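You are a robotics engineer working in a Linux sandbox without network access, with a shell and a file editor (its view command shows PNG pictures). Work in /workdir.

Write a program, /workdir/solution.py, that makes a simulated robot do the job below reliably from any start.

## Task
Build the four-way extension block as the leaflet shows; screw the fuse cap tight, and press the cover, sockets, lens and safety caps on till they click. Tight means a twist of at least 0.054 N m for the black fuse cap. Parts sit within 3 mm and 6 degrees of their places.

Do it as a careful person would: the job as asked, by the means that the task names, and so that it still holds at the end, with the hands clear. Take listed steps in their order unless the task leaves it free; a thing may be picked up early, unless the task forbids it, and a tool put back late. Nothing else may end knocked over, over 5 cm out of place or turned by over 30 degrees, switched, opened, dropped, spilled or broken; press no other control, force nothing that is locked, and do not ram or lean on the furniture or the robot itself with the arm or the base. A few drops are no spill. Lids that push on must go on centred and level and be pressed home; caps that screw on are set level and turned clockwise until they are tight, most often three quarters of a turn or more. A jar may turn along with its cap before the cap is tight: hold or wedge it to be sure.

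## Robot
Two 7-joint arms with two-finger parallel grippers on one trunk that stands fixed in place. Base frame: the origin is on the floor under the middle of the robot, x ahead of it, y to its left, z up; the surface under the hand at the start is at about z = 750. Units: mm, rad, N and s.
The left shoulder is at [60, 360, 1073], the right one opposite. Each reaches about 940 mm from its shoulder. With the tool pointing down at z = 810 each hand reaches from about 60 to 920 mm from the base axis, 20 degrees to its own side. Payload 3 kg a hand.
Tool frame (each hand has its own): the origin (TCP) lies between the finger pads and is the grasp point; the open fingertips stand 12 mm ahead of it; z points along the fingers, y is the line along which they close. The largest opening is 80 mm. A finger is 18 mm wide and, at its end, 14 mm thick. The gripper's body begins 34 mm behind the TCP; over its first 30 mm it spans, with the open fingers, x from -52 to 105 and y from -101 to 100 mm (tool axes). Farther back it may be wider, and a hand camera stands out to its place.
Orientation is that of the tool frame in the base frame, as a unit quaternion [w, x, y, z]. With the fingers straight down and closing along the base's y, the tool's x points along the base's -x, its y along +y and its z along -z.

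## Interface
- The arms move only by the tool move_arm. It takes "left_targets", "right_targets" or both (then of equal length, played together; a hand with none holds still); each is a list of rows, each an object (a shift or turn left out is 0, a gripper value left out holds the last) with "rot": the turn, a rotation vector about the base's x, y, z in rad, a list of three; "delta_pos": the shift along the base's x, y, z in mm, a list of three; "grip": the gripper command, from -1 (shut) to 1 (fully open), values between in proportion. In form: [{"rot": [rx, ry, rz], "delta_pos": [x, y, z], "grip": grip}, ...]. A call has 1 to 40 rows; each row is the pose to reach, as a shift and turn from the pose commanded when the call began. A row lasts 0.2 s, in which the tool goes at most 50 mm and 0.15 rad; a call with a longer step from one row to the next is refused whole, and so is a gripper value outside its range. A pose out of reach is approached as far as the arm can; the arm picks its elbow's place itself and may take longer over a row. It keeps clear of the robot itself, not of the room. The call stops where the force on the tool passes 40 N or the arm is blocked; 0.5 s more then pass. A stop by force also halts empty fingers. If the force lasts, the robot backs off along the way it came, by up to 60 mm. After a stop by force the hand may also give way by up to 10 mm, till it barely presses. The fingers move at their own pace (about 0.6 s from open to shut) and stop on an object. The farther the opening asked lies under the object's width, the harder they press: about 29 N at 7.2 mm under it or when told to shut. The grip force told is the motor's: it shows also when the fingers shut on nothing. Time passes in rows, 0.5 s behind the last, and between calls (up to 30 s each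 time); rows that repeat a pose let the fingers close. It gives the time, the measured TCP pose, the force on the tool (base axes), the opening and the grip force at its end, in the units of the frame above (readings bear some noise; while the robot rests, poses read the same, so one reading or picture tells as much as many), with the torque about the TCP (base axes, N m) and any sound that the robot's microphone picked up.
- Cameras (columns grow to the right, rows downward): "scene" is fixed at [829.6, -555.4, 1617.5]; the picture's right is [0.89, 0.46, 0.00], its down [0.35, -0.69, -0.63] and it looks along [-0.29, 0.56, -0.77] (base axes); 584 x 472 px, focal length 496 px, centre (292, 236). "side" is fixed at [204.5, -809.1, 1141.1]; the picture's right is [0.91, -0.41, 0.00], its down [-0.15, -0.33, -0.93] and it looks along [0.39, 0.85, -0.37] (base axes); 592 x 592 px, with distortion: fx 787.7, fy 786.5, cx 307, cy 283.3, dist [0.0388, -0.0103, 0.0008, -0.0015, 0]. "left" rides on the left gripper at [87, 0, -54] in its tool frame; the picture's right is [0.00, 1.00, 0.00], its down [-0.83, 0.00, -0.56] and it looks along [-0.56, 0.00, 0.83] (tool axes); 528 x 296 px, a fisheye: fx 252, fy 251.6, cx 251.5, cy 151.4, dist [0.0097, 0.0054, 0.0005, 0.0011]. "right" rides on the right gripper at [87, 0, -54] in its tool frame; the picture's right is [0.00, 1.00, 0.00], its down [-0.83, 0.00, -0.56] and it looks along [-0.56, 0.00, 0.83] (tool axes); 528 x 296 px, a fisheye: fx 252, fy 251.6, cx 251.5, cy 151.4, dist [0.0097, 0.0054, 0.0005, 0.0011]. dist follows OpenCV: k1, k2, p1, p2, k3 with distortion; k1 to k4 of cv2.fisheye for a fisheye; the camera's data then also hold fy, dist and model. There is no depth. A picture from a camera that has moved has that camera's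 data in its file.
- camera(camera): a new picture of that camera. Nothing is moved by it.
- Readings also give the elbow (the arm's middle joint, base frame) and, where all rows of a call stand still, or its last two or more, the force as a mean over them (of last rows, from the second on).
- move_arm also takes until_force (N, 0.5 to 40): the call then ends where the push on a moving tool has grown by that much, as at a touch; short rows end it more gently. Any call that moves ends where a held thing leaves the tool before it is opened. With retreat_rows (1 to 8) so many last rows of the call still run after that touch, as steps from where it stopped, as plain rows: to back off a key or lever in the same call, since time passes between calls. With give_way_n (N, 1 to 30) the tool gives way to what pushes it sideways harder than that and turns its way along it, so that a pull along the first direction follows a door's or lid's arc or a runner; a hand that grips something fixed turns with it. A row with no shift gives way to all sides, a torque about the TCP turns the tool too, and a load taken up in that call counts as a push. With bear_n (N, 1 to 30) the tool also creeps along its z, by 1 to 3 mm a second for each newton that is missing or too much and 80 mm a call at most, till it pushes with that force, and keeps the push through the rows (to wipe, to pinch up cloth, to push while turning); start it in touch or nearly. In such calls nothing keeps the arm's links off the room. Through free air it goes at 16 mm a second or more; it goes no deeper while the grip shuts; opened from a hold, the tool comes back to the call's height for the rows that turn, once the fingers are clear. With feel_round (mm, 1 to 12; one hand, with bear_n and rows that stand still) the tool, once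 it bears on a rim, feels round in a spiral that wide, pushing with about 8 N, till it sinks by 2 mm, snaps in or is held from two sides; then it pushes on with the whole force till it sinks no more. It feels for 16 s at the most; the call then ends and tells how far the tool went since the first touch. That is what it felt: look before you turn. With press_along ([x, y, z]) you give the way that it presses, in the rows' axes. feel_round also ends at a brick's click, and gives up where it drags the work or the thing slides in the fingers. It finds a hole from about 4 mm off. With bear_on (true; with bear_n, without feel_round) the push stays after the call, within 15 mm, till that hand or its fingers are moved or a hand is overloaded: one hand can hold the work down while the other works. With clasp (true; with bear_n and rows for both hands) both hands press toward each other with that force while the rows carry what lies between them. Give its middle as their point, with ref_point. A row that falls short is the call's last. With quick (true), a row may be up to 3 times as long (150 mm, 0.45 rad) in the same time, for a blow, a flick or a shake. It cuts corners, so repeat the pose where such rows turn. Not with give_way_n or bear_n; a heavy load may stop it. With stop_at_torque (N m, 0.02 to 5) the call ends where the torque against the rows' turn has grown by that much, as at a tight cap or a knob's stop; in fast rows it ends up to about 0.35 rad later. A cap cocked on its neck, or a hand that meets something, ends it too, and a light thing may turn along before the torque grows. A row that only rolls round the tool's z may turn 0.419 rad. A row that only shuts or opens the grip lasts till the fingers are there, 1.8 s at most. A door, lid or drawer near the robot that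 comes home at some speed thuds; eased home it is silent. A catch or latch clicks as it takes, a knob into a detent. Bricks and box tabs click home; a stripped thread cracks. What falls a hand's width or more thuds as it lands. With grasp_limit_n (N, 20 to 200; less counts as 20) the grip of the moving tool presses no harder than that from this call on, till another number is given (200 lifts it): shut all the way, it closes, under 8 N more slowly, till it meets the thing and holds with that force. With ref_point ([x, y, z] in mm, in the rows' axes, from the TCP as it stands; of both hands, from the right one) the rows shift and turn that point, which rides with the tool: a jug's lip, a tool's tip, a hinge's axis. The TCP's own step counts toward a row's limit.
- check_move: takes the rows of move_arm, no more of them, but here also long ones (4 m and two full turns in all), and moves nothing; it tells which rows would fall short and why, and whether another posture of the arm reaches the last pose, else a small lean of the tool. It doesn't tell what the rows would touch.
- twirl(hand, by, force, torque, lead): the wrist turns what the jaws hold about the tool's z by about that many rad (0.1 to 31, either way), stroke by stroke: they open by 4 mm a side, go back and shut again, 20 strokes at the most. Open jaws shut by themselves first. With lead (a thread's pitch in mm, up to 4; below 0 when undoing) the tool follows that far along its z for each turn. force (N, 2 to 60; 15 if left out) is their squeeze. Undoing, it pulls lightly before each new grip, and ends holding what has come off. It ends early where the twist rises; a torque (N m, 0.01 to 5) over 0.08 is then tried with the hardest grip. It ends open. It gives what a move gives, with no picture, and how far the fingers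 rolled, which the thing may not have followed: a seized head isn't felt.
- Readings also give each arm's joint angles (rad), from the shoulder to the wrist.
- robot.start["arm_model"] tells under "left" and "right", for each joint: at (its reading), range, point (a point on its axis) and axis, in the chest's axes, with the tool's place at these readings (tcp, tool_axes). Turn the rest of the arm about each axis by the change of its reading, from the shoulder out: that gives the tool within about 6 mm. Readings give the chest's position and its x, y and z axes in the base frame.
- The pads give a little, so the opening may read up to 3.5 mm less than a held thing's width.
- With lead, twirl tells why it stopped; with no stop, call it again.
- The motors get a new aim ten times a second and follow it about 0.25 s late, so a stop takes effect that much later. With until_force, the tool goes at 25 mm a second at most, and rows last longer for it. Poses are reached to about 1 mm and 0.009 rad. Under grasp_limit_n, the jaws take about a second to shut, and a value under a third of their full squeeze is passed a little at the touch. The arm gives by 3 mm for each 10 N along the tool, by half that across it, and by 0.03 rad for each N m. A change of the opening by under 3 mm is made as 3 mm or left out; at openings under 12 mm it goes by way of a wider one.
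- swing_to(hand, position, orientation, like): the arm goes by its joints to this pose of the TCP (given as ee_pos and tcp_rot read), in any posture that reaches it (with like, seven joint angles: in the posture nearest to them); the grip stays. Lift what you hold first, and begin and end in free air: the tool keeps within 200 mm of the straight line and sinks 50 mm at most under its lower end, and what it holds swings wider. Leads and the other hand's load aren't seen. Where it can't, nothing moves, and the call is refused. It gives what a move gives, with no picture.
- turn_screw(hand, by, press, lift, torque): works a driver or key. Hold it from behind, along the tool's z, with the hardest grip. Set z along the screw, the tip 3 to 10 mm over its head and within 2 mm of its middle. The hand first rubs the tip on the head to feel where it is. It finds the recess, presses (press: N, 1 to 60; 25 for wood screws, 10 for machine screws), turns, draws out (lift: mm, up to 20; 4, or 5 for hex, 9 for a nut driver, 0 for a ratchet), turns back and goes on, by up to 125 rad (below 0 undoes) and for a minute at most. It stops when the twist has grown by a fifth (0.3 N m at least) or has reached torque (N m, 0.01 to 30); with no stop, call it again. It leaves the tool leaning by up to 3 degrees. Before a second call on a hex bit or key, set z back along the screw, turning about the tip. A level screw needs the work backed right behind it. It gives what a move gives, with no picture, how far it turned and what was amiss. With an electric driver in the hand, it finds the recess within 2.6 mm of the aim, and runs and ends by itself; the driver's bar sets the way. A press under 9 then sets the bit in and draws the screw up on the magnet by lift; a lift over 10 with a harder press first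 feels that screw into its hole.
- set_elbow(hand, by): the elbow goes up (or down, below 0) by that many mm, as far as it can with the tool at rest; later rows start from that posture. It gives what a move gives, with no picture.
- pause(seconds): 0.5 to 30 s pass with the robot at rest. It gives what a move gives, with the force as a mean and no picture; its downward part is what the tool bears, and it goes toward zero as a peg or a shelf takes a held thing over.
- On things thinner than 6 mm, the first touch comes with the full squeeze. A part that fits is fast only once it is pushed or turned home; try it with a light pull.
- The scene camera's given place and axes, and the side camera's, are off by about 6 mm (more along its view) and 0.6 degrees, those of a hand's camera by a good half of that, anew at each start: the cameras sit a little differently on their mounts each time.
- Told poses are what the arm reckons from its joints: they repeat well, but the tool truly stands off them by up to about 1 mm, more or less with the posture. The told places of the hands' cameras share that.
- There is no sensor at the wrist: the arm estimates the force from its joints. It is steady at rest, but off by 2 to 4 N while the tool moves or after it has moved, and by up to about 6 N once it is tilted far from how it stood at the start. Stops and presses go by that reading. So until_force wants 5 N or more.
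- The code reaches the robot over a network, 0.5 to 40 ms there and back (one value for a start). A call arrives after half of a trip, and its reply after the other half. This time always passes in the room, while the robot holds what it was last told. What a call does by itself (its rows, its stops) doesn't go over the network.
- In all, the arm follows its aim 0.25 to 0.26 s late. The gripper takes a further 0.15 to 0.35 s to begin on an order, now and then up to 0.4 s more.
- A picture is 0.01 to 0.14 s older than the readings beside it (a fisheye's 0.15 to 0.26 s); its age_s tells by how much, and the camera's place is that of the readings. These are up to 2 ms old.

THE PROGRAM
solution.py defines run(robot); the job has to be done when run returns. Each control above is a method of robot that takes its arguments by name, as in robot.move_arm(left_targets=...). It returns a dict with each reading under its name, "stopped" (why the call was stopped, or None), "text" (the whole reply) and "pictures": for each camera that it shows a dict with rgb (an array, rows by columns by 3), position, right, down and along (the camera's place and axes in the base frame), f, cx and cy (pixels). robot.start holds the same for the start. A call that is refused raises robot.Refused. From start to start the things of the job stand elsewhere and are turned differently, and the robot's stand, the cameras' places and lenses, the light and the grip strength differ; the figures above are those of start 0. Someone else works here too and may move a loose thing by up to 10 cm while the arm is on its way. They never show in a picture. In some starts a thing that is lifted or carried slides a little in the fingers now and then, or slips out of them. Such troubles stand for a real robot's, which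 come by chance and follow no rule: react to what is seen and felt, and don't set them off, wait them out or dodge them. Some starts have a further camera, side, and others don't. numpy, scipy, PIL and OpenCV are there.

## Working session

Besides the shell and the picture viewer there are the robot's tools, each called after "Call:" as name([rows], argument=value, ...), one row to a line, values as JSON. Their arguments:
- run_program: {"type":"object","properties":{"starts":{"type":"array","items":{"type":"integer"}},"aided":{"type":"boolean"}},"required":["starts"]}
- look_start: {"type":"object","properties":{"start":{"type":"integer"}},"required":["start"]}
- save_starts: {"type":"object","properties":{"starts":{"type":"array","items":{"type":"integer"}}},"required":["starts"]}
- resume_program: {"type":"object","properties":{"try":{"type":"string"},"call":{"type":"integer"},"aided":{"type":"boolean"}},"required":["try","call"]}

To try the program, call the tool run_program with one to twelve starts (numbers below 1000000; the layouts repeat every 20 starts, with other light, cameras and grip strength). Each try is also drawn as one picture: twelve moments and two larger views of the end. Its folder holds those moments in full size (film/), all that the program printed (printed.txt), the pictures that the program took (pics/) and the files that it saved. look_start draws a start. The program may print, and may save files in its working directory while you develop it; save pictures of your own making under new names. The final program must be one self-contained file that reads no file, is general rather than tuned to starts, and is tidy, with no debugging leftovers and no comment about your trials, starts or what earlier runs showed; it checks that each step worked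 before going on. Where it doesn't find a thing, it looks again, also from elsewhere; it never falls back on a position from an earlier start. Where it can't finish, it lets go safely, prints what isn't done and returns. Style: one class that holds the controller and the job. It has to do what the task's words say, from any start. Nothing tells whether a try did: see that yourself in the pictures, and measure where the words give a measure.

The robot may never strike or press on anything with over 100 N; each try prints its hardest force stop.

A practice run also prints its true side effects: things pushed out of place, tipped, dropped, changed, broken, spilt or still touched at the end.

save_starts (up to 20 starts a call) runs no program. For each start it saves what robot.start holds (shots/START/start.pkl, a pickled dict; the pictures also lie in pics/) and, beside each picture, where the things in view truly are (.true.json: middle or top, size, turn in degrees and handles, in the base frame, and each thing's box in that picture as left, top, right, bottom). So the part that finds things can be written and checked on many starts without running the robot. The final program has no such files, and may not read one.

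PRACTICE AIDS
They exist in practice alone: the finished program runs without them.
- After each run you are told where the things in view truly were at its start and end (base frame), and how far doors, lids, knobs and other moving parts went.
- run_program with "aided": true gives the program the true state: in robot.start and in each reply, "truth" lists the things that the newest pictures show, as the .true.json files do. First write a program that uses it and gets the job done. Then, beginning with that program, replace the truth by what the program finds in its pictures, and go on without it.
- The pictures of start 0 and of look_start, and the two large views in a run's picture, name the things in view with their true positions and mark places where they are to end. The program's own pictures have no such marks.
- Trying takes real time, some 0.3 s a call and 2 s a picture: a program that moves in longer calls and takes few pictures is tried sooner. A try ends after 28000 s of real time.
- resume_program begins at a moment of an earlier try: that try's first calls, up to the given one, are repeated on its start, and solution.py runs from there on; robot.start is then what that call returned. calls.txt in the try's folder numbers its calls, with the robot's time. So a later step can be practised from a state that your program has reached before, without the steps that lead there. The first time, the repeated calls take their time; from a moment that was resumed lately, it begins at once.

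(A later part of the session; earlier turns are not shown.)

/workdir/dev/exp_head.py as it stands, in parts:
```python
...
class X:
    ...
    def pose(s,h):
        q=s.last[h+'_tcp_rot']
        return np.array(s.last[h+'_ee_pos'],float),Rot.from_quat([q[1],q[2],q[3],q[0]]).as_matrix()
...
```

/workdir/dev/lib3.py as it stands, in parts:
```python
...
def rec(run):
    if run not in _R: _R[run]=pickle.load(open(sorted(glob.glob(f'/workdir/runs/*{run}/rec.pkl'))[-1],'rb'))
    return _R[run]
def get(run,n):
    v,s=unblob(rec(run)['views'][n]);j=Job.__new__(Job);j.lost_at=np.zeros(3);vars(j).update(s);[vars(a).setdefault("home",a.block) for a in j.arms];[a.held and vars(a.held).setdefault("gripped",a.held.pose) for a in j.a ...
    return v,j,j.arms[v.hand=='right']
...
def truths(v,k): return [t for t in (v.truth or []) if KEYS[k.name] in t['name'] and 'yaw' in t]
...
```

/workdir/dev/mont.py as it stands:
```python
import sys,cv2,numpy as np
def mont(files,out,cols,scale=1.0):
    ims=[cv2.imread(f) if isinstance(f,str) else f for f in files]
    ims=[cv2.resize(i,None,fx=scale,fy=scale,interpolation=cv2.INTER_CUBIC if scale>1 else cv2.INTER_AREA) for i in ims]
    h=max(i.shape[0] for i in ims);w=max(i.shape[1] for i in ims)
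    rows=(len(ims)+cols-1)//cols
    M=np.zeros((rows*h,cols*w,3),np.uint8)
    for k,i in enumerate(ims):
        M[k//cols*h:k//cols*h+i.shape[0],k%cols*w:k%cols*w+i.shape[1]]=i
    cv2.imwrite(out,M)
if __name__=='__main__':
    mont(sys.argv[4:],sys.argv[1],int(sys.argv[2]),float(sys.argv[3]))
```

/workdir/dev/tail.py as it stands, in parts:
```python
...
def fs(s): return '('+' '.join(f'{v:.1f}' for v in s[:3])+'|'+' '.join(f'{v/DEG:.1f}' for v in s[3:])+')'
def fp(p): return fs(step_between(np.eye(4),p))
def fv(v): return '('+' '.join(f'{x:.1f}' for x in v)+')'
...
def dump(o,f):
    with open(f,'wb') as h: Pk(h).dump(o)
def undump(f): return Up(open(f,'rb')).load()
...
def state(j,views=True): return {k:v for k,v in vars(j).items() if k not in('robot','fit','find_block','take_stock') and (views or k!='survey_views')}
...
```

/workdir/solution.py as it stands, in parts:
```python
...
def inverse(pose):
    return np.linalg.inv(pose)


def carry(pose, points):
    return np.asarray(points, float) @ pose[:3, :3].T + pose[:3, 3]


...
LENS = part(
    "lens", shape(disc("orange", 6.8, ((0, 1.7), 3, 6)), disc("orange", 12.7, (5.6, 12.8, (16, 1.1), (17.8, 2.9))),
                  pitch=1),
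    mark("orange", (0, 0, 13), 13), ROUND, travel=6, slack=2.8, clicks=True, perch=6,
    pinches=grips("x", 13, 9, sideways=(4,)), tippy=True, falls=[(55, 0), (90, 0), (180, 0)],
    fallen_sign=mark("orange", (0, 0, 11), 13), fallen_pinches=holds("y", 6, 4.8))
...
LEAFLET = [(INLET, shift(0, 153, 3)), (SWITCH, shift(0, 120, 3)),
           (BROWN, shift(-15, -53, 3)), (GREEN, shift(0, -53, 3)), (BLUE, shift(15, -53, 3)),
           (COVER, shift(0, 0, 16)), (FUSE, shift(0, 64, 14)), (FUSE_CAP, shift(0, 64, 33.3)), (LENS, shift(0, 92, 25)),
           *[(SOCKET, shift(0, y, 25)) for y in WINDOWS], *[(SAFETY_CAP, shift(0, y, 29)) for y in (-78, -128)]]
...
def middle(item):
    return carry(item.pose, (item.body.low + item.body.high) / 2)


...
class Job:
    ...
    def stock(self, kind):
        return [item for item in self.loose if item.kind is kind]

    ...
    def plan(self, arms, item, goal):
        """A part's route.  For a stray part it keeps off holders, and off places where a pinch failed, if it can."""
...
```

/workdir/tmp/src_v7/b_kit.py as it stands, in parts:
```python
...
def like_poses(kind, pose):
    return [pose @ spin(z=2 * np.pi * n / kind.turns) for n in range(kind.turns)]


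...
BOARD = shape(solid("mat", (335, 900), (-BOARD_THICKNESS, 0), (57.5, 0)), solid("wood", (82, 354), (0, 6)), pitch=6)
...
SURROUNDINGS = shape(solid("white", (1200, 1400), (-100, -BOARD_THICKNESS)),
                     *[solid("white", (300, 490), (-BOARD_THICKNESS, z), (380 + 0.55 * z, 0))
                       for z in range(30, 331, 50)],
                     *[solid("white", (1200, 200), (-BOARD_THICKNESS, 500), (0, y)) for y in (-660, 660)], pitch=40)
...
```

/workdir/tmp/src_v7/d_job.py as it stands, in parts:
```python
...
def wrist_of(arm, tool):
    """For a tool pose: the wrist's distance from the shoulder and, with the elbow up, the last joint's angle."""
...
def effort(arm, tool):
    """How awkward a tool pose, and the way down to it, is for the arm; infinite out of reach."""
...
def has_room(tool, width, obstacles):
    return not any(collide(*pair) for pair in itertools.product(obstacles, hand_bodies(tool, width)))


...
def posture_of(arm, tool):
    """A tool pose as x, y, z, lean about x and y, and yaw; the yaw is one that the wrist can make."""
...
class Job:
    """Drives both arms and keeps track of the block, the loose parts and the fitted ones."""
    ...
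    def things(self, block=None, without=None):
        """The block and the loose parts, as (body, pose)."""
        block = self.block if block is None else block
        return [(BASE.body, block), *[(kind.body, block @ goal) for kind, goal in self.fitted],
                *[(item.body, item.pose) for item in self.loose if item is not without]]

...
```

```bash
cd /workdir; cat dev/lib3.py; cat dev/tail.py; cat dev/build.sh; cat dev/final.sh; cat dev/ed.py; cat dev/f.sh; cat dev/ev.py; ls runs/040_start2008; tail -30 runs/040_start2008/printed.txt | cut -c1-220
```

```text
import sys,pickle,glob,time,re,json
exec(''.join(open(f).read() for f in sorted(glob.glob('/workdir/src/[a-d]_*.py'))+['/workdir/dev/tail.py']))
from mont import mont
exec('def draw'+open('/workdir/dev/lib2.py').read().split('def draw')[1])
_R={}
def rec(run):
    if run not in _R: _R[run]=pickle.load(open(sorted(glob.glob(f'/workdir/runs/*{run}/rec.pkl'))[-1],'rb'))
    return _R[run]
def get(run,n):
    v,s=unblob(rec(run)['views'][n]);j=Job.__new__(Job);j.lost_at=np.zeros(3);vars(j).update(s);[vars(a).setdefault("home",a.block) for a in j.arms];[a.held and vars(a.held).setdefault("gripped",a.held.pose) for a in j.arms];[vars(i).setdefault("views",[v]*getattr(i,"examined",0)) for i in j.loose];vars(j).setdefault("snags",[]);TRUTH["now"]=v.truth or [];CALLS[0]=n
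    return v,j,j.arms[v.hand=='right']
LOG=sys.stdout
def label(im,t): cv2.putText(im,str(t),(3,14),0,.5,(0,255,255));return im
def crop_at(v,im,point,scale,size):
    c=project(v.lens,carry(inverse(v.eye),point));h,w=v.valid.shape
    return cv2.getRectSubPix(im,(int(size[0]*scale),int(size[1]*scale)),(float(round((w-1-c[0])*scale)),float(round((h-1-c[1])*scale))))
def show(run,n,scale=2.5,size=(208,150),over=True):
    v,j,arm=get(run,n);it=j.things(arm.block);c=carry(v.tool,(0,0,45))
    if arm.held:
        j.track_held(arm,v)
    if arm.held: it=[(arm.held.body,v.tool@arm.held.pose)]+it;c=carry(v.tool,(0,0,22))
    im=draw(v,it if over else [],scale,gain=float(v.gain[1])*1.2)
    return label(crop_at(v,im,c,scale,size) if size else im,f'{n} {v.who[-25:]}')
def truths(v,k): return [t for t in (v.truth or []) if KEYS[k.name] in t['name'] and 'yaw' in t]
def tpose(t): return shift(*t['centre'][:2],t['foot_top_z'][0]+.3)@spin(z=(t['yaw']+90)*DEG)
def tile(v,body,pose,over=True,px=260,mm=60,g=1.8,txt=''):
    c=carry(pose,(body.low+body.high)/2);sz=mm*252/length(c-v.eye[:3,3]);sc=min(px/sz,6)
    im=crop_at(v,draw(v,[(body,pose)] if over else [],sc,gain=float(v.gain[1])*g),c,sc,(sz,sz))
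    return label(cv2.resize(im,(px,px)),txt or v.n)

# ======== dev only
import pickle,time,traceback,os,sys
np.set_printoptions(precision=1,suppress=True,linewidth=220)
LOG=None;VIEWS=[];CALLS=[0];TRUTH={};JOB=[None]
KEYS={'inlet':'inlet','switch':'switch','brown rail':'brown','green rail':'green c','blue rail':'blue c','cover':'block cover','fuse':'cartridge','fuse cap':'fuse cap','lens':'lens','socket':'socket','safety cap':'safety','base':'block base'}
ALLK=[BASE,INLET,SWITCH,BROWN,GREEN,BLUE,COVER,FUSE,FUSE_CAP,LENS,SOCKET,SAFETY_CAP]
def log(*a):
    if LOG: print(f'[{CALLS[0]}]',*a,file=LOG,flush=True)
def fs(s): return '('+' '.join(f'{v:.1f}' for v in s[:3])+'|'+' '.join(f'{v/DEG:.1f}' for v in s[3:])+')'
def fp(p): return fs(step_between(np.eye(4),p))
def fv(v): return '('+' '.join(f'{x:.1f}' for x in v)+')'
def kind_by_body(b): return [k for k in ALLK if k.body is b or any(w.body is b for w in k.stances)][0]
def tr(body,pose):
    k=kind_by_body(body);m=carry(pose,(k.body.low+k.body.high)/2)
    L=[t for t in TRUTH.get('now',[]) if KEYS[k.name] in t['name'] and 'centre' in t]
    if not L: return ''
    t=min(L,key=lambda t:length(m-t['centre']));p=360/k.turns
    return f"T-err{fv(m-t['centre'])} yaw {(np.arctan2(pose[1,0],pose[0,0])/DEG-t['yaw']-90+p/2)%p-p/2:.0f} Ttilt {t['tilt']}"
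def truths(v,k): return [t for t in (v.truth or []) if KEYS[k.name] in t['name'] and 'yaw' in t]
SLIPAT=[None];RNG=[None]
def slip(f,kw):
    h='left' if 'left_targets' in kw else 'right';arm=JOB[0].arms[h=='right'];key=h+'_targets'
    who=[x.name for x in traceback.extract_stack()]
    if not arm.held or not('bring' in who or 'pinch' in who): return f(**kw)
    name=arm.held.way.item.kind.name
    if 'pinch' in who:
        SLIPAT[0]=None
        if SLIP.get(name,0)>0 and not arm.held.way.onward and (not ONBLOCK or arm.held.way.final and (name!='socket' or RNG[0].random()<.6)):
            SLIP[name]-=1;SLIPAT[0]=RNG[0].uniform(*SLIPD)
            if ONBLOCK: w=arm.held.way;SLIPAT[0]=length((JOB[0].block@w.target-w.source)[:2,3])+(843-arm.pose[2,3])-RNG[0].uniform(5,ONBLOCK)
    if SLIPAT[0] is None: return f(**kw)
    rows=kw[key];P=np.array([[0,0,0]]+[r['delta_pos'] for r in rows]);d=np.cumsum(length(np.diff(P,axis=0)))
    if d[-1]<SLIPAT[0]: SLIPAT[0]-=d[-1];return f(**kw)
    k=int(np.searchsorted(d,SLIPAT[0]));SLIPAT[0]=None
    rows=[dict(r) for r in rows[:k+2]]
    for r in rows[max(k-1,0):]: r['grip']=max(arm.opening+7,13)/40-1
    CALLS[0]+=1;f(**{key:rows});o=f(**{key:[{'grip':-1}]});o['stopped']='EMULATED: the held thing left the tool';return o
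class Spy:
    def __init__(s,r): s.r=r;s.start=r.start;s.Refused=r.Refused
    def __getattr__(s,n):
        f=getattr(s.r,n)
        def g(**kw):
            try: o=slip(f,kw) if n=='move_arm' and SLIP else f(**kw)
            except s.Refused as e: log('REFUSED',n,str(e)[:200]);raise
            CALLS[0]+=1
            who=[x.name for x in traceback.extract_stack()[:-1] if hasattr(Job,x.name) and x.name not in('move','run','fit')]
            if n=='camera':
                if o.get('truth'): TRUTH['now']=o['truth']
                return o
            if n=='pause' and 'heard' not in o['text']: return o
            h=kw.get('hand') or ('left' if 'left_targets' in kw else 'right')
            extra=[t[:110] for t in o['text'].split('\n') if not t.startswith(('left_','right_','chest','time_s','left joints','right joints','stopped','stops so far'))]
            st=o['stopped'] and ('touch' if 'as much as was asked' in o['stopped'] else o['stopped'][:150])
            log('  ' if who[-1:] not in(['travel'],['rise'],['swing']) or st or extra else '    ~','/'.join(who[-2:]),h[0],f"t{o['time_s']:.0f}",fv(o[h+'_ee_pos']),'F',fv(o[h+'_force']),*(['T',np.round(o[h+'_wrist_torque'],2).tolist()] if {'insert','release','bed_in'}&set(who) else []),'op',o[h+'_opening'],*(['E',fv(o[h+'_elbow']),np.round(o[h+'_joint angles'],2).tolist()] if ELBOW else [f"E{o[h+'_elbow'][1]:.0f}"]),st or '',extra or '')
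            return o
        return g
def wrap(name,before=None,after=None):
    if not hasattr(Job,name): return
    f=getattr(Job,name)
    def g(self,*a,**k):
        c=before(self,*a,**k) if before else None
        try: r=f(self,*a,**k)
        except Exception as e:
            if not isinstance(e,RuntimeError): log(traceback.format_exc())
            raise
        if after: after(self,r,c,*a,**k)
        return r
    setattr(Job,name,g)
SHARED=[x for k in ALLK for x in [k,k.body]+[w.body for w in k.stances]+list(k.stances)]+[FINGER]
class Pk(pickle.Pickler):
    def persistent_id(s,o):
        if isinstance(o,Record):
            for k in ALLK:
                if o is k: return ('k',k.name)
                if o is k.body: return ('b',k.name)
                for i,w in enumerate(k.stances):
                    if o is w.body: return ('sb',k.name,i)
                    if o is w: return ('s',k.name,i)
            if o is FINGER: return ('f',)
            if hasattr(o,'lens'): return ('v',{k:v for k,v in vars(o).items() if k not in('image','valid')})
class Up(pickle.Unpickler):
    def persistent_load(s,p):
        if p[0]=='f': return FINGER
        if p[0]=='v':
            v=view_of(p[1]['lens']);vars(v).update(p[1]);return v
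        k=[k for k in ALLK if k.name==p[1]][0]
        return k if p[0]=='k' else k.body if p[0]=='b' else k.stances[p[2]] if p[0]=='s' else k.stances[p[2]].body
def dump(o,f):
    with open(f,'wb') as h: Pk(h).dump(o)
def undump(f): return Up(open(f,'rb')).load()
import io
def blob(o):
    b=io.BytesIO();Pk(b).dump(o);return b.getvalue()
def unblob(b): return Up(io.BytesIO(b)).load()
REC={'views':{},'states':{}}
def state(j,views=True): return {k:v for k,v in vars(j).items() if k not in('robot','fit','find_block','take_stock') and (views or k!='survey_views')}
def a_look(j,v,c,arm):
    v.n=CALLS[0];v.hand=arm.name;v.truth=TRUTH.get('now');v.who='/'.join(x.name for x in traceback.extract_stack() if hasattr(Job,x.name) and x.name not in('run','look','look_from'))
    REC['views'][v.n]=blob((v,state(j,False)))
LAST=[]
_measure=measure
def measure(*a,**k):
    r=_measure(*a,**k);LAST.append(r);del LAST[300:-60];return r
_fit=fit_edges;LF=[None]
def fit_edges(*a,**k):
    LF[0]=_fit(*a,**k);return LF[0]
def b_fit(j,kind,goal,*a):
    log('=====',kind.name,len(j.fitted),f'cpu {time.process_time():.0f}');REC['states'][CALLS[0]]=blob(state(j,False))
def install():
    def limit(*a):
        if CALLS[0]>LIMIT: raise RuntimeError('DEV LIMIT')
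    wrap('choose',limit)
    wrap('look',None,a_look)
    wrap('fit',b_fit)
    wrap('calibrate',None,lambda j,r,c,arm,b:log('calib',arm.name,r,f'q{LF[0].quality:.2f}',fs(step_between(MOUNT,arm.mount)),fp(arm.block),tr(BASE.body,arm.block)))
    wrap('spot',lambda j,*a,**k:len(j.loose),lambda j,r,c,kind,*a,**k:[log('spot',kind.name,f'{i.score:.2f}',fp(i.pose)) for i in j.loose[c:]] or log('spot',kind.name,'NONE'))
    wrap('track_block',lambda *a:UB.clear(),lambda j,r,c,arm,*a:log(' block',*UB,fp(arm.block),tr(BASE.body,arm.block)))
    wrap('track_held',lambda j,arm,*a:(UB.clear(),arm.held.gripped)[1],lambda j,r,c,arm,v,*a:log(' held',*UB,fp(arm.held.pose@inverse(c)),tr(arm.held.body,v.tool@arm.held.pose)))
    wrap('settle',lambda *a:UB.clear(),lambda j,r,c,*a:log(' settle',*UB,fp(r.pose)))
    wrap('confirm',lambda *a:LAST.clear(),lambda j,r,c,v,it:log(' confirm',r,f'{max(i.score for i in LAST[:5]):.2f} {max(i.score for i in LAST):.2f}',fp(it.pose)))
    wrap('pinch',lambda j,w:log(' pinch',w.arm.name,'final' if w.final else 'RESCUE' if w.onward else 'RELAY',f'cost {w.cost:.1f} w{w.grip.width} s{LAST[-1].score:.2f}',fs(posture_of(w.arm,w.source@w.grip.frame)),'->',fs(posture_of(w.arm,w.offer if w.onward else j.block@w.target@w.grip.frame)),tr(w.item.body,w.source)),lambda j,r,c,w:r or log(' PINCH FAILED'))
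    wrap('examine',None,lambda j,r,c,it:log(' EXAMINE',r,it.kind.name,f'tilt {np.arccos(np.clip(it.pose[2,2],-1,1))/DEG:.0f}',fv(middle(it)),tr(it.body,it.pose)))
    wrap('hand_over',lambda j,w:log(' handover',f'w{w.onward.grip.width} cost {w.onward.cost:.1f}',fs(posture_of(w.onward.arm,w.onward.source@w.onward.grip.frame))),lambda j,r,c,w:r or log(' HANDOVER FAILED'))
    wrap('take',None,lambda j,r,c,*a:r or log(' TAKE FAILED',f'{LAST[-1].score:.2f}' if LAST else ''))
    wrap('insert',lambda j,arm,k,seat,*a:log(' seat',fv(seat[:3,3])),lambda j,r,c,*a:r or log(' INSERT FAILED'))
    wrap('inspect',None,lambda j,r,c,arm,k,g,*a:log(' inspect',UB[-1],*(['NONE'] if r is None else [fs(step_between(arm.block@g,r.pose)),f'misfit {misfit(k.body,r.pose,arm.block@g):.1f}']),tr(k.body,j.block@g)))
    wrap('screw_tight',lambda *a:log(' capyaw',[t['yaw'] for t in TRUTH.get('now',[]) if 'fuse cap' in t['name']]))
    wrap('mount',None,lambda j,r,c,*a:r or log(' MOUNT FAILED'))
UB=[]
_ub=unless_beaten
def unless_beaten(e,rv,*a):
    r=_ub(e,rv,*a);UB.append(f"{e.score:.2f}{'>' if r is e else '<<'}{clearest(rv).score if rv else 0:.2f}");return r
def biased(by):
    f=Job.insert
    def g(j,arm,kind,seat):
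        o=(seat@arm.held.pose-seat)[:2,3]
        return f(j,arm,kind,shift(*by*unit(o))@seat if kind.slender and length(o)>40 else seat)
    Job.insert=g
def run(robot):
    global LOG
    LOG=open('log.txt','w');install();j=JOB[0]=Job(Spy(robot));RNG[0]=np.random.default_rng(int(robot.start['left_ee_pos'][0]*10)+SEED)
    if NSLIP: SLIP.update({str(k):1 for k in RNG[0].choice(POOL,NSLIP,replace=False)});log('SLIP',SLIP)
    try:
        if RESUME:
            R=pickle.load(open(RESUME[0],'rb'));vars(j).update(unblob(R['states'][RESUME[1]]) if RESUME[1] in R['states'] else unblob(R['views'][RESUME[1]])[1]);[vars(a).setdefault('views',[]) for a in j.loose];j.note(robot.start);CALLS[0]=RESUME[1]
            j.find_block=lambda:None;ts=j.take_stock
            def once(*a): del j.take_stock,j.find_block
            j.take_stock=once
        if STOP or RESUME:
            def fit(*a):
                if STOP and len(j.fitted)>=STOP: raise RuntimeError('DEV STOP')
                if a[1] is LEAFLET[len(j.fitted)][1]: Job.fit(j,*a)
            j.fit=fit
        if EXPERIMENT: EXPERIMENT(j)
        else: j.run()
    except Exception: log(traceback.format_exc());print(traceback.format_exc()[-600:])
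    log('END',f'cpu {time.process_time():.0f}');pickle.dump(REC,open('rec.pkl','wb'))
LIMIT=2000;ONBLOCK=0;RESUME=None;STOP=None;EXPERIMENT=None;ELBOW=False;SLIP={};SLIPD=(15,160);SEED=0;NSLIP=0;POOL=['inlet','switch','green rail','brown rail','cover','fuse','fuse cap','lens','socket','safety cap']
#!/bin/bash
# usage: build.sh [extra python lines]
cd /workdir; cat src/[a-d]_*.py dev/tail.py > solution.py; for l in "$@"; do echo "$l" >> solution.py; done; python3 dev/names.py
#!/bin/bash
cd /workdir; cat src/[a-d]_*.py > solution.py; python3 dev/names.py; awk 'length>120{print FILENAME": "FNR": "length}' solution.py; python3 -c "import solution; print('imports ok')"; wc -l solution.py
class F:
    def __init__(s,p): s.p=p if p.startswith('/') else '/workdir/'+p;s.s=open(s.p).read()
    def rep(s,a,b,n=1):
        assert s.s.count(a)==n,(s.s.count(a),a)
        s.s=s.s.replace(a,b);open(s.p,'w').write(s.s);return s
    def between(s,a,b,new):
        i=s.s.index(a);j=s.s.index(b,i);s.s=s.s[:i]+new+s.s[j:];open(s.p,'w').write(s.s);return s
G,K,V,J,T=F('src/a_geom.py'),F('src/b_kit.py'),F('src/c_vision.py'),F('src/d_job.py'),F('dev/tail.py')
f () 
{ 
    awk -F'[][]' -v a=$2 -v b=$3 '$2>=a&&$2<=b' runs/$1/log.txt | grep -v -E "$4" | sed -E 's/-0\.0([ |)])/0\1/g; s/ 0\.0([ |)])/ 0\1/g' | cut -c1-190;
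    echo
}
import sys,glob,re
for d in sorted(glob.glob(f'/workdir/runs/{sys.argv[1]}*/log.txt')):
    L=open(d).read().split('\n');o=[];step='';cnt={};emax=0
    def flush():
        if cnt: o.append(step+':'+','.join(f'{k}{"x"+str(len(v)) if len(v)>1 else ""}@{v[0]}' for k,v in cnt.items()))
    for l in L:
        m=re.match(r'\[(\d+)\]',l)
        if not m: continue
        if '=====' in l: flush();cnt={};step=l.split('===== ')[1].split(' cpu')[0].replace(' ','');continue
        e=re.search(r' l t\d+ .* E(-?\d+)',l)
        if e: emax=max(emax,int(e.group(1)))
        for k,p in (('TAKE','TAKE FAILED'),('PINCH','PINCH FAILED'),('INS','INSERT FAILED'),('MOUNT','MOUNT FAILED'),('relay','RELAY'),('rescue','RESCUE'),('HAND','HANDOVER FAILED'),('exam','EXAMINE True'),('EXAM','EXAMINE False'),('rub','insert/rub'),('prod','prod/lower'),('LOST','left the'),('LOST2','slipped'),('thud','thud'),('LEANT','leant'),('BLOCKED','blocked'),('REACH','out of reach'),('REF','REFUSED'),('TB','Traceback'),('stock','spot cover'),('FORCE','40 N')):
            if p in l and not (k=='stock' and not step): cnt.setdefault(k,[]).append(m.group(1))
        if ' held ' in l and '<<' in l: cnt.setdefault('slid',[]).append(m.group(1)+re.search(r'\([^)]*\)',l).group(0))
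        if ' settle ' in l and '<<' in l: cnt.setdefault('lean',[]).append(m.group(1))
        if ' inspect ' in l and '<<' in l: cnt.setdefault('insp',[]).append(m.group(1))
        t=re.search(r'T-err\(([^)]*)\)',l)
        if t and (' pinch ' in l or ' held ' in l or ' block ' in l) and max(abs(float(x)) for x in t.group(1).split())>2.2: cnt.setdefault('ERR'+l.split()[1],[]).append(m.group(1)+'('+t.group(1)+')')
        if 'capyaw' in l: cnt['yaw']=[l.split('capyaw ')[1]]
    flush();print(d.split('/')[-2][9:],f'E{emax}',' | '.join(o))
calls.txt
film
film.png
log.txt
pics
printed.txt
rec.pkl
solution.py
Stopped: the lens could not be fitted. Not fitted: lens, socket, socket, socket, socket, safety cap, safety cap.
```

```bash
cd /workdir; cat dev/r2008.py; cat dev/drops.py | head -60; cat dev/tplan.py | head -60
```

```text
from lib3 import *
import lib3
ns=sorted(rec('040_start2008')['views'])
v0,j,_=get('040_start2008',ns[-1])
R='/workdir/runs/039_start2008/pics/'
def pic(n):
    f=glob.glob(R+f'{n}_*.png')[0];d=json.load(open(f[:-4]+'.json'));d['rgb']=cv2.imread(f)[...,::-1]
    arm=j.arms['right' in f];view=view_of(d);view.tool=view.eye@inverse(MOUNT);view.eye=view.tool@arm.mount;view.gain=arm.gain
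    arm.opening=80;view.screens=fingers_of(arm,view.tool);view.n=n;view.truth=None;return view
j.fitted=LEAFLET[:12];j.loose=[i for i in j.loose if i.kind is SAFETY_CAP]
if __name__=='__main__':
    ims=[]
    V=[pic(n) for n in (772,776,783,787,791)]
    for v in V: print(v.n,fs(posture_of(j.arms[0],v.tool)))
    others=j.things()
    best=clearest(measure(V,SOCKET.body,j.block@shift(x,y,39),FREE,others,reaches=WIDE*2) for x in (-15,-8,0) for y in (-25,-18,-10))
    print('true',fp(best.pose),best.score)
    c=V[1].tool[:3,3]-(0,0,45)
    it=Record(kind=SOCKET,body=SOCKET.body,pose=shift(*c-(0,0,7)),views=[])
    q=list(V[:3]);j.look_from=lambda *a:q.pop(0)
    print(j.examine(it),fp(it.pose));known=it.pose;j.loose.append(it)
    print(j.confirm(V[3],it),fp(it.pose))
    s=j.settle(V[3:],it);print(s.score,fp(s.pose))
    it.pose=known;s2=j.settle(V,it);print(s2.score,fp(s2.pose))
    it.pose=unless_beaten(s2,[s]).pose
    w=j.plan(j.arms[:1],it,LEAFLET[12][1]);print(w.cost,w.final,w.grip.width,fs(posture_of(w.arm,w.source@w.grip.frame)))
    mont([tile(v,SOCKET.body,it.pose,mm=90,g=1.3) for v in V],'/workdir/tmp/m.png',5)
from lib3 import *
from lib3 import _R
def collect():
    D=[]
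    for r in ('015_start41','015_start46','015_start49','015_start52'):
        for l in open(f'/workdir/runs/{r}/log.txt'):
            m=re.search(r'DROP ([a-z ]+) (\d+) from .* tilt (\d+)',l)
            if m and int(m.group(3))>10:
                ns=[n for n in sorted(rec(r)['views']) if n>=int(m.group(2))][:3];k=[k for k in ALLK if k.name==m.group(1)][0]
                vs=[get(r,n) for n in ns];t=min(truths(vs[2][0],k) or truths(vs[0][0],k),key=lambda t:length(t['centre']-vs[2][0].tool[:3,3]))
                D.append((r[-2:],k,[v[0] for v in vs],vars(vs[0][1]),t))
        _R.clear()
    for r,k,ns in (('016_start79',SOCKET,(441,449,452)),('013_start62',LENS,(439,443,446)),('013_start68',LENS,None)):
        if ns is None: ns=[n for n in sorted(rec(r)['views']) if 393<n<=404][-3:]
        ns=[min(rec(r)['views'],key=lambda m:abs(m-n)) for n in ns]
        vs=[get(r,n) for n in ns];t=min(truths(vs[1][0],k),key=lambda t:length(t['centre']-vs[1][0].tool[:3,3]))
        D.append((r[-2:],k,[v[0] for v in vs],vars(vs[0][1]),t))
    dump(D,'/workdir/tmp/drops.pkl')
if __name__=='__main__':
    collect();D=undump('/workdir/tmp/drops.pkl');ims=[]
    for i,(r,k,vs,s,t) in enumerate(D):
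        p=shift(*t['centre']-(k.body.low+k.body.high)/2)
        ims.append(tile(vs[1],k.body,p,False,px=200,mm=70 if 'rail' not in k.name else 160,g=1.5,txt=f"{i} {r} {k.name} {t['tilt']}"))
    mont(ims,'/workdir/tmp/m.png',7)
from lib3 import *
HOME={FUSE_CAP.name:[(120,-220,0)],INLET.name:[(115,340,0)],BLUE.name:[(45,305,6)],BROWN.name:[(-55,305,6)],GREEN.name:[(-5,305,6)],FUSE.name:[(115,220,0)],SOCKET.name:[(-45,-230,0),(-45,-305,0),(37,-230,0),(37,-305,0)],LENS.name:[(120,-275,6)],SWITCH.name:[(115,275,0)],COVER.name:[(110,0,0)],SAFETY_CAP.name:[(-45,-380,3),(37,-380,3)]}
def layout(s):
    th={}
    for f in glob.glob(f'../shots/{s}/pics/*.true.json'):
        for t in json.load(open(f))['things']: th[(t['name'],tuple(t.get('centre',[0])))]=t
    j=Job(Record(start=pickle.load(open(f'../shots/{s}/start.pkl','rb'))))
    c=[t for t in th.values() if 'block cover' in t['name']][0]['centre'];j.block=shift(c[0]-110,c[1],762)
    for k in ALLK[1:]:
        L=[t for t in th.values() if KEYS[k.name] in t['name'] and 'yaw' in t]
        P=[shift(*t['centre'][:2],t['foot_top_z'][0]+t['tilt']*.5)@spin(y=-t['tilt']*DEG)@spin(z=(t['yaw']+90)*DEG) for t in L]
        for h in HOME[k.name]:
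            if len(P)<len(HOME[k.name]) and all(length(p[:2,3]-carry(j.block,h)[:2])>9 for p in P): P.append(j.block@shift(*h))
        j.loose+=[Record(kind=k,body=k.body,pose=p) for p in P]
    cv=j.covered;hold=[(115,220),(120,-275),(-45,-380),(37,-380)]+[(x,y) for x in (45,-5,-55) for y in (220,390)]
    j.covered=cv[(np.abs(cv[:,:2])<(42,178)).all(1)|np.any([length(cv[:,:2]-h)<15 for h in hold],0)]
    return j
if __name__=='__main__':
  for s in map(int,sys.argv[1:]) if sys.argv[1:] else range(20):
    j=layout(s);out=[];t0=time.time()
    for kind,goal in LEAFLET:
        for _ in range(3):
            w=min([j.plan(j.arms,i,goal) for i in j.stock(kind)],key=lambda w:w.cost+w.item.pose[2,3]/10)
            if w.arm is None: out.append(kind.name+' NOPLAN');break
            tl=np.arccos(-w.grip.frame[2,2])/DEG
            if w.cost>1.25: out.append(f"{kind.name} {w.arm.name[0]} c{w.cost:.1f} w{w.grip.width} t{tl:.0f}"+('' if w.final else ' RELAY'+fv(w.target[:2,3])))
            if w.final: break
            w.item.pose=j.block@w.target
        j.forget(w.item);j.fitted.append((kind,goal))
    print(s,fv(j.block[:2,3]),f'{time.time()-t0:.0f}s','; '.join(out),flush=True)
```

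```bash
cd /workdir; cmp solution.py tmp/final_v2.py && echo same; cat > dev/r040.py <<'EOF'
from lib3 import *
ns=sorted(rec('040_start2008')['views'])
print(ns[-20:])
for n in ns[::-1]:
    v,j,_=get('040_start2008',n)
    if j.stock(LENS): break
print(n,v.who)
it=j.stock(LENS)[0];print(fp(it.pose),middle(it),it.pose[:3,2].round(2).tolist(),truths(v,LENS))
print(fp(j.block), carry(inverse(j.block),middle(it)))
dump(state(j,False),'/workdir/tmp/j040.pkl')
t0=time.time();w=j.plan(j.arms,it,LEAFLET[8][1]);print(w.cost,time.time()-t0)
EOF
cd dev; python3 r040.py; cd ..; grep -n "EXAMINE\|spot lens" runs/040_start2008/log.txt | cut -c1-200 | tail -20
```

```text
same
[585, 588, 595, 598, 601, 605, 614, 618, 623, 626, 629, 632, 635, 642, 645, 648, 652, 661, 665, 670]
652 fit/take_stock/survey
(906.6 -189.3 769.2|74.6 -60.2 -60.2) [ 897.9 -191.1  769.2] [-0.98, -0.21, -0.0] [{'name': 'orange pilot lens', 'centre': [898.0, -191.0, 769.0], 'size': [13.0, 13.0, 18.0], 'yaw': -78.0, 'tilt': 90, 'foot_top_z': [760.0, 777.0]}]
(730.3 150.0 762.9|0.0 -0.0 0.1) [ 167.2 -341.3    6.4]
inf 15.679956912994385
63:[87] spot lens 0.61 (855.2 -123.2 762.9|0.0 -0.0 -0.0)
358:[382]  EXAMINE True lens tilt 90 (897.8 -191.0 769.2) T-err(-0.2 -0.0 0.2) yaw -0 Ttilt 90
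359:[382] spot lens 0.61 (906.5 -189.2 769.2|74.5 -60.4 -60.4)
392:[430]  EXAMINE True lens tilt 90 (897.9 -191.1 769.2) T-err(-0.1 -0.1 0.2) yaw -1 Ttilt 90
393:[430] spot lens 0.61 (906.6 -189.4 769.2|74.2 -60.9 -60.9)
427:[479]  EXAMINE True lens tilt 90 (897.8 -191.2 769.2) T-err(-0.2 -0.2 0.2) yaw -0 Ttilt 90
428:[479] spot lens 0.73 (906.5 -189.4 769.2|74.5 -60.5 -60.5)
460:[526]  EXAMINE True lens tilt 90 (897.8 -191.2 769.2) T-err(-0.2 -0.2 0.2) yaw 0 Ttilt 90
461:[526] spot lens 0.50 (906.5 -189.3 769.2|74.6 -60.2 -60.2)
494:[574]  EXAMINE True lens tilt 90 (898.0 -190.9 769.2) T-err(-0.0 0.1 0.2) yaw -0 Ttilt 90
495:[574] spot lens 0.63 (906.7 -189.1 769.2|74.5 -60.5 -60.5)
529:[623]  EXAMINE True lens tilt 90 (897.9 -191.1 769.2) T-err(-0.1 -0.1 0.2) yaw 0 Ttilt 90
530:[623] spot lens 0.68 (906.6 -189.3 769.2|74.6 -60.2 -60.2)
562:[670]  EXAMINE True lens tilt 90 (897.7 -191.2 769.2) T-err(-0.3 -0.2 0.2) yaw -1 Ttilt 90
563:[670] spot lens 0.51 (906.4 -189.4 769.2|74.3 -60.7 -60.7)
```

```bash
cd /workdir/dev; cat > r040b.py <<'EOF'
from lib3 import *
j=Job.__new__(Job);vars(j).update(undump('/workdir/tmp/j040.pkl'))
it=j.stock(LENS)[0]
obst=[(BOARD, j.block), (SURROUNDINGS, j.block), *j.things(without=it)]
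names=['board','surr','base']+[k.name for k,_ in j.fitted]+[i.kind.name for i in j.loose if i is not it]
if __name__=='__main__':
  arm=j.arms[1];print(arm.shoulder)
  print([(i.kind.name,fv(middle(i))) for i in j.loose])
  for nm,P in (('holds',LENS.holds),('fetch',LENS.fetches)):
    rows=[]
    for hold,source in itertools.product(P,like_poses(LENS,it.pose)):
        tool=source@hold.frame
        if tool[2,2]<-0.68 and abs(tool[2,1])<0.15: rows.append((wrist_of(arm,tool)[0],tool,hold))
    print(nm,len(P),len(rows))
    for s,tool,hold in sorted(rows,key=lambda r:r[0])[:22]:
        hit=[n for n,o in zip(names,obst) if not has_room(tool,hold.width,[o])]
        print(f' {s:.0f} roll {wrist_of(arm,tool)[1]:.2f} eff {effort(arm,tool):.1f} w{hold.width:.0f}',fs(posture_of(arm,tool)),hit)
EOF
python3 r040b.py
```

```text
[  60. -360. 1073.]
[('safety cap', '(767.4 -230.0 777.0)'), ('safety cap', '(583.7 -230.1 762.0)'), ('socket', '(595.2 -7.6 757.9)'), ('socket', '(767.7 -154.9 769.9)'), ('socket', '(767.7 -80.4 769.9)'), ('socket', '(685.8 -155.0 769.9)'), ('lens', '(897.9 -191.1 769.2)')]
holds 182 112
 785 roll -3.16 eff inf w6 (911.2 -188.3 778.8|-0.0 -0.0 192.2) []
 785 roll -0.01 eff inf w6 (911.2 -188.3 778.8|-0.0 -0.0 12.2) []
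 785 roll -3.16 eff inf w6 (911.2 -188.3 778.8|-0.0 -0.0 192.2) []
 785 roll -0.01 eff inf w6 (911.2 -188.3 778.8|-0.0 -0.0 12.2) []
 786 roll -0.01 eff inf w6 (911.2 -188.3 775.6|-0.0 -0.0 12.2) []
 786 roll -3.16 eff inf w6 (911.2 -188.3 775.6|-0.0 -0.0 192.2) []
 786 roll -3.16 eff inf w6 (911.2 -188.3 775.6|-0.0 -0.0 192.2) []
 786 roll -0.01 eff inf w6 (911.2 -188.3 775.6|-0.0 -0.0 12.2) []
 786 roll -3.16 eff inf w6 (911.2 -188.3 772.4|-0.0 -0.0 192.2) ['board']
 786 roll -3.16 eff inf w6 (911.2 -188.3 772.4|-0.0 -0.0 192.2) ['board']
 786 roll -0.01 eff inf w6 (911.2 -188.3 772.4|-0.0 -0.0 12.2) ['board']
 786 roll -0.01 eff inf w6 (911.2 -188.3 772.4|-0.0 -0.0 12.2) ['board']
 786 roll -0.01 eff inf w6 (911.2 -188.3 769.2|-0.0 -0.0 12.2) ['board']
 786 roll -3.16 eff inf w6 (911.2 -188.3 769.2|-0.0 -0.0 192.2) ['board']
 786 roll -0.01 eff inf w6 (911.2 -188.3 769.2|-0.0 -0.0 12.2) ['board']
 786 roll -3.16 eff inf w6 (911.2 -188.3 769.2|-0.0 -0.0 192.2) ['board']
 787 roll -0.01 eff inf w6 (911.2 -188.3 766.0|-0.0 -0.0 12.2) ['board']
 787 roll -3.16 eff inf w6 (911.2 -188.3 766.0|-0.0 -0.0 192.2) ['board']
 787 roll -0.01 eff inf w6 (911.2 -188.3 766.0|-0.0 -0.0 12.2) ['board']
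 787 roll -3.16 eff inf w6 (911.2 -188.3 766.0|-0.0 -0.0 192.2) ['board']
 787 roll -0.01 eff inf w6 (911.2 -188.3 762.8|-0.0 -0.0 12.2) ['board', 'surr']
 787 roll -3.16 eff inf w6 (911.2 -188.3 762.8|-0.0 -0.0 192.2) ['board', 'surr']
fetch 262 1354
 680 roll -0.03 eff 0.3 w13 (884.3 -194.1 777.6|6.3 -29.3 12.2) ['board', 'surr', 'safety cap']
 680 roll -3.17 eff 0.7 w13 (884.3 -194.1 777.6|6.3 -29.3 192.2) ['board']
 680 roll -0.03 eff 0.3 w13 (884.3 -194.1 777.6|6.3 -29.3 12.2) ['board', 'surr', 'safety cap']
 680 roll -3.17 eff 0.7 w13 (884.3 -194.1 777.6|6.3 -29.3 192.2) ['board']
 682 roll -0.03 eff 0.3 w13 (885.9 -193.7 774.8|6.3 -29.3 12.2) ['board', 'surr', 'safety cap']
 682 roll -3.17 eff 0.7 w13 (885.9 -193.7 774.8|6.3 -29.3 192.2) ['board']
 682 roll -0.03 eff 0.3 w13 (885.9 -193.7 774.8|6.3 -29.3 12.2) ['board', 'surr', 'safety cap']
 682 roll -3.17 eff 0.7 w13 (885.9 -193.7 774.8|6.3 -29.3 192.2) ['board']
 685 roll -0.03 eff 0.3 w13 (887.4 -193.4 772.0|6.3 -29.3 12.2) ['board', 'surr', 'safety cap']
 685 roll -3.17 eff 0.7 w13 (887.4 -193.4 772.0|6.3 -29.3 192.2) ['board']
 685 roll -0.03 eff 0.3 w13 (887.4 -193.4 772.0|6.3 -29.3 12.2) ['board', 'surr', 'safety cap']
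 685 roll -3.17 eff 0.7 w13 (887.4 -193.4 772.0|6.3 -29.3 192.2) ['board']
 687 roll -0.03 eff 0.4 w13 (889.0 -193.1 769.2|6.3 -29.3 12.2) ['board', 'surr', 'safety cap']
 687 roll -3.17 eff 0.8 w13 (889.0 -193.1 769.2|6.3 -29.3 192.2) ['board']
 687 roll -0.03 eff 0.4 w13 (889.0 -193.1 769.2|6.3 -29.3 12.2) ['board', 'surr', 'safety cap']
 687 roll -3.17 eff 0.8 w13 (889.0 -193.1 769.2|6.3 -29.3 192.2) ['board']
 714 roll -3.16 eff inf w13 (886.6 -193.6 778.5|3.2 -14.7 192.2) []
 714 roll -0.02 eff inf w13 (886.6 -193.6 778.5|3.2 -14.7 12.2) ['safety cap']
 714 roll -3.16 eff inf w13 (886.6 -193.6 778.5|3.2 -14.7 192.2) []
 714 roll -0.02 eff inf w13 (886.6 -193.6 778.5|3.2 -14.7 12.2) ['safety cap']
 716 roll -0.02 eff inf w13 (887.4 -193.4 775.4|3.2 -14.7 12.2) ['board', 'safety cap']
 716 roll -3.16 eff inf w13 (887.4 -193.4 775.4|3.2 -14.7 192.2) ['board']
```

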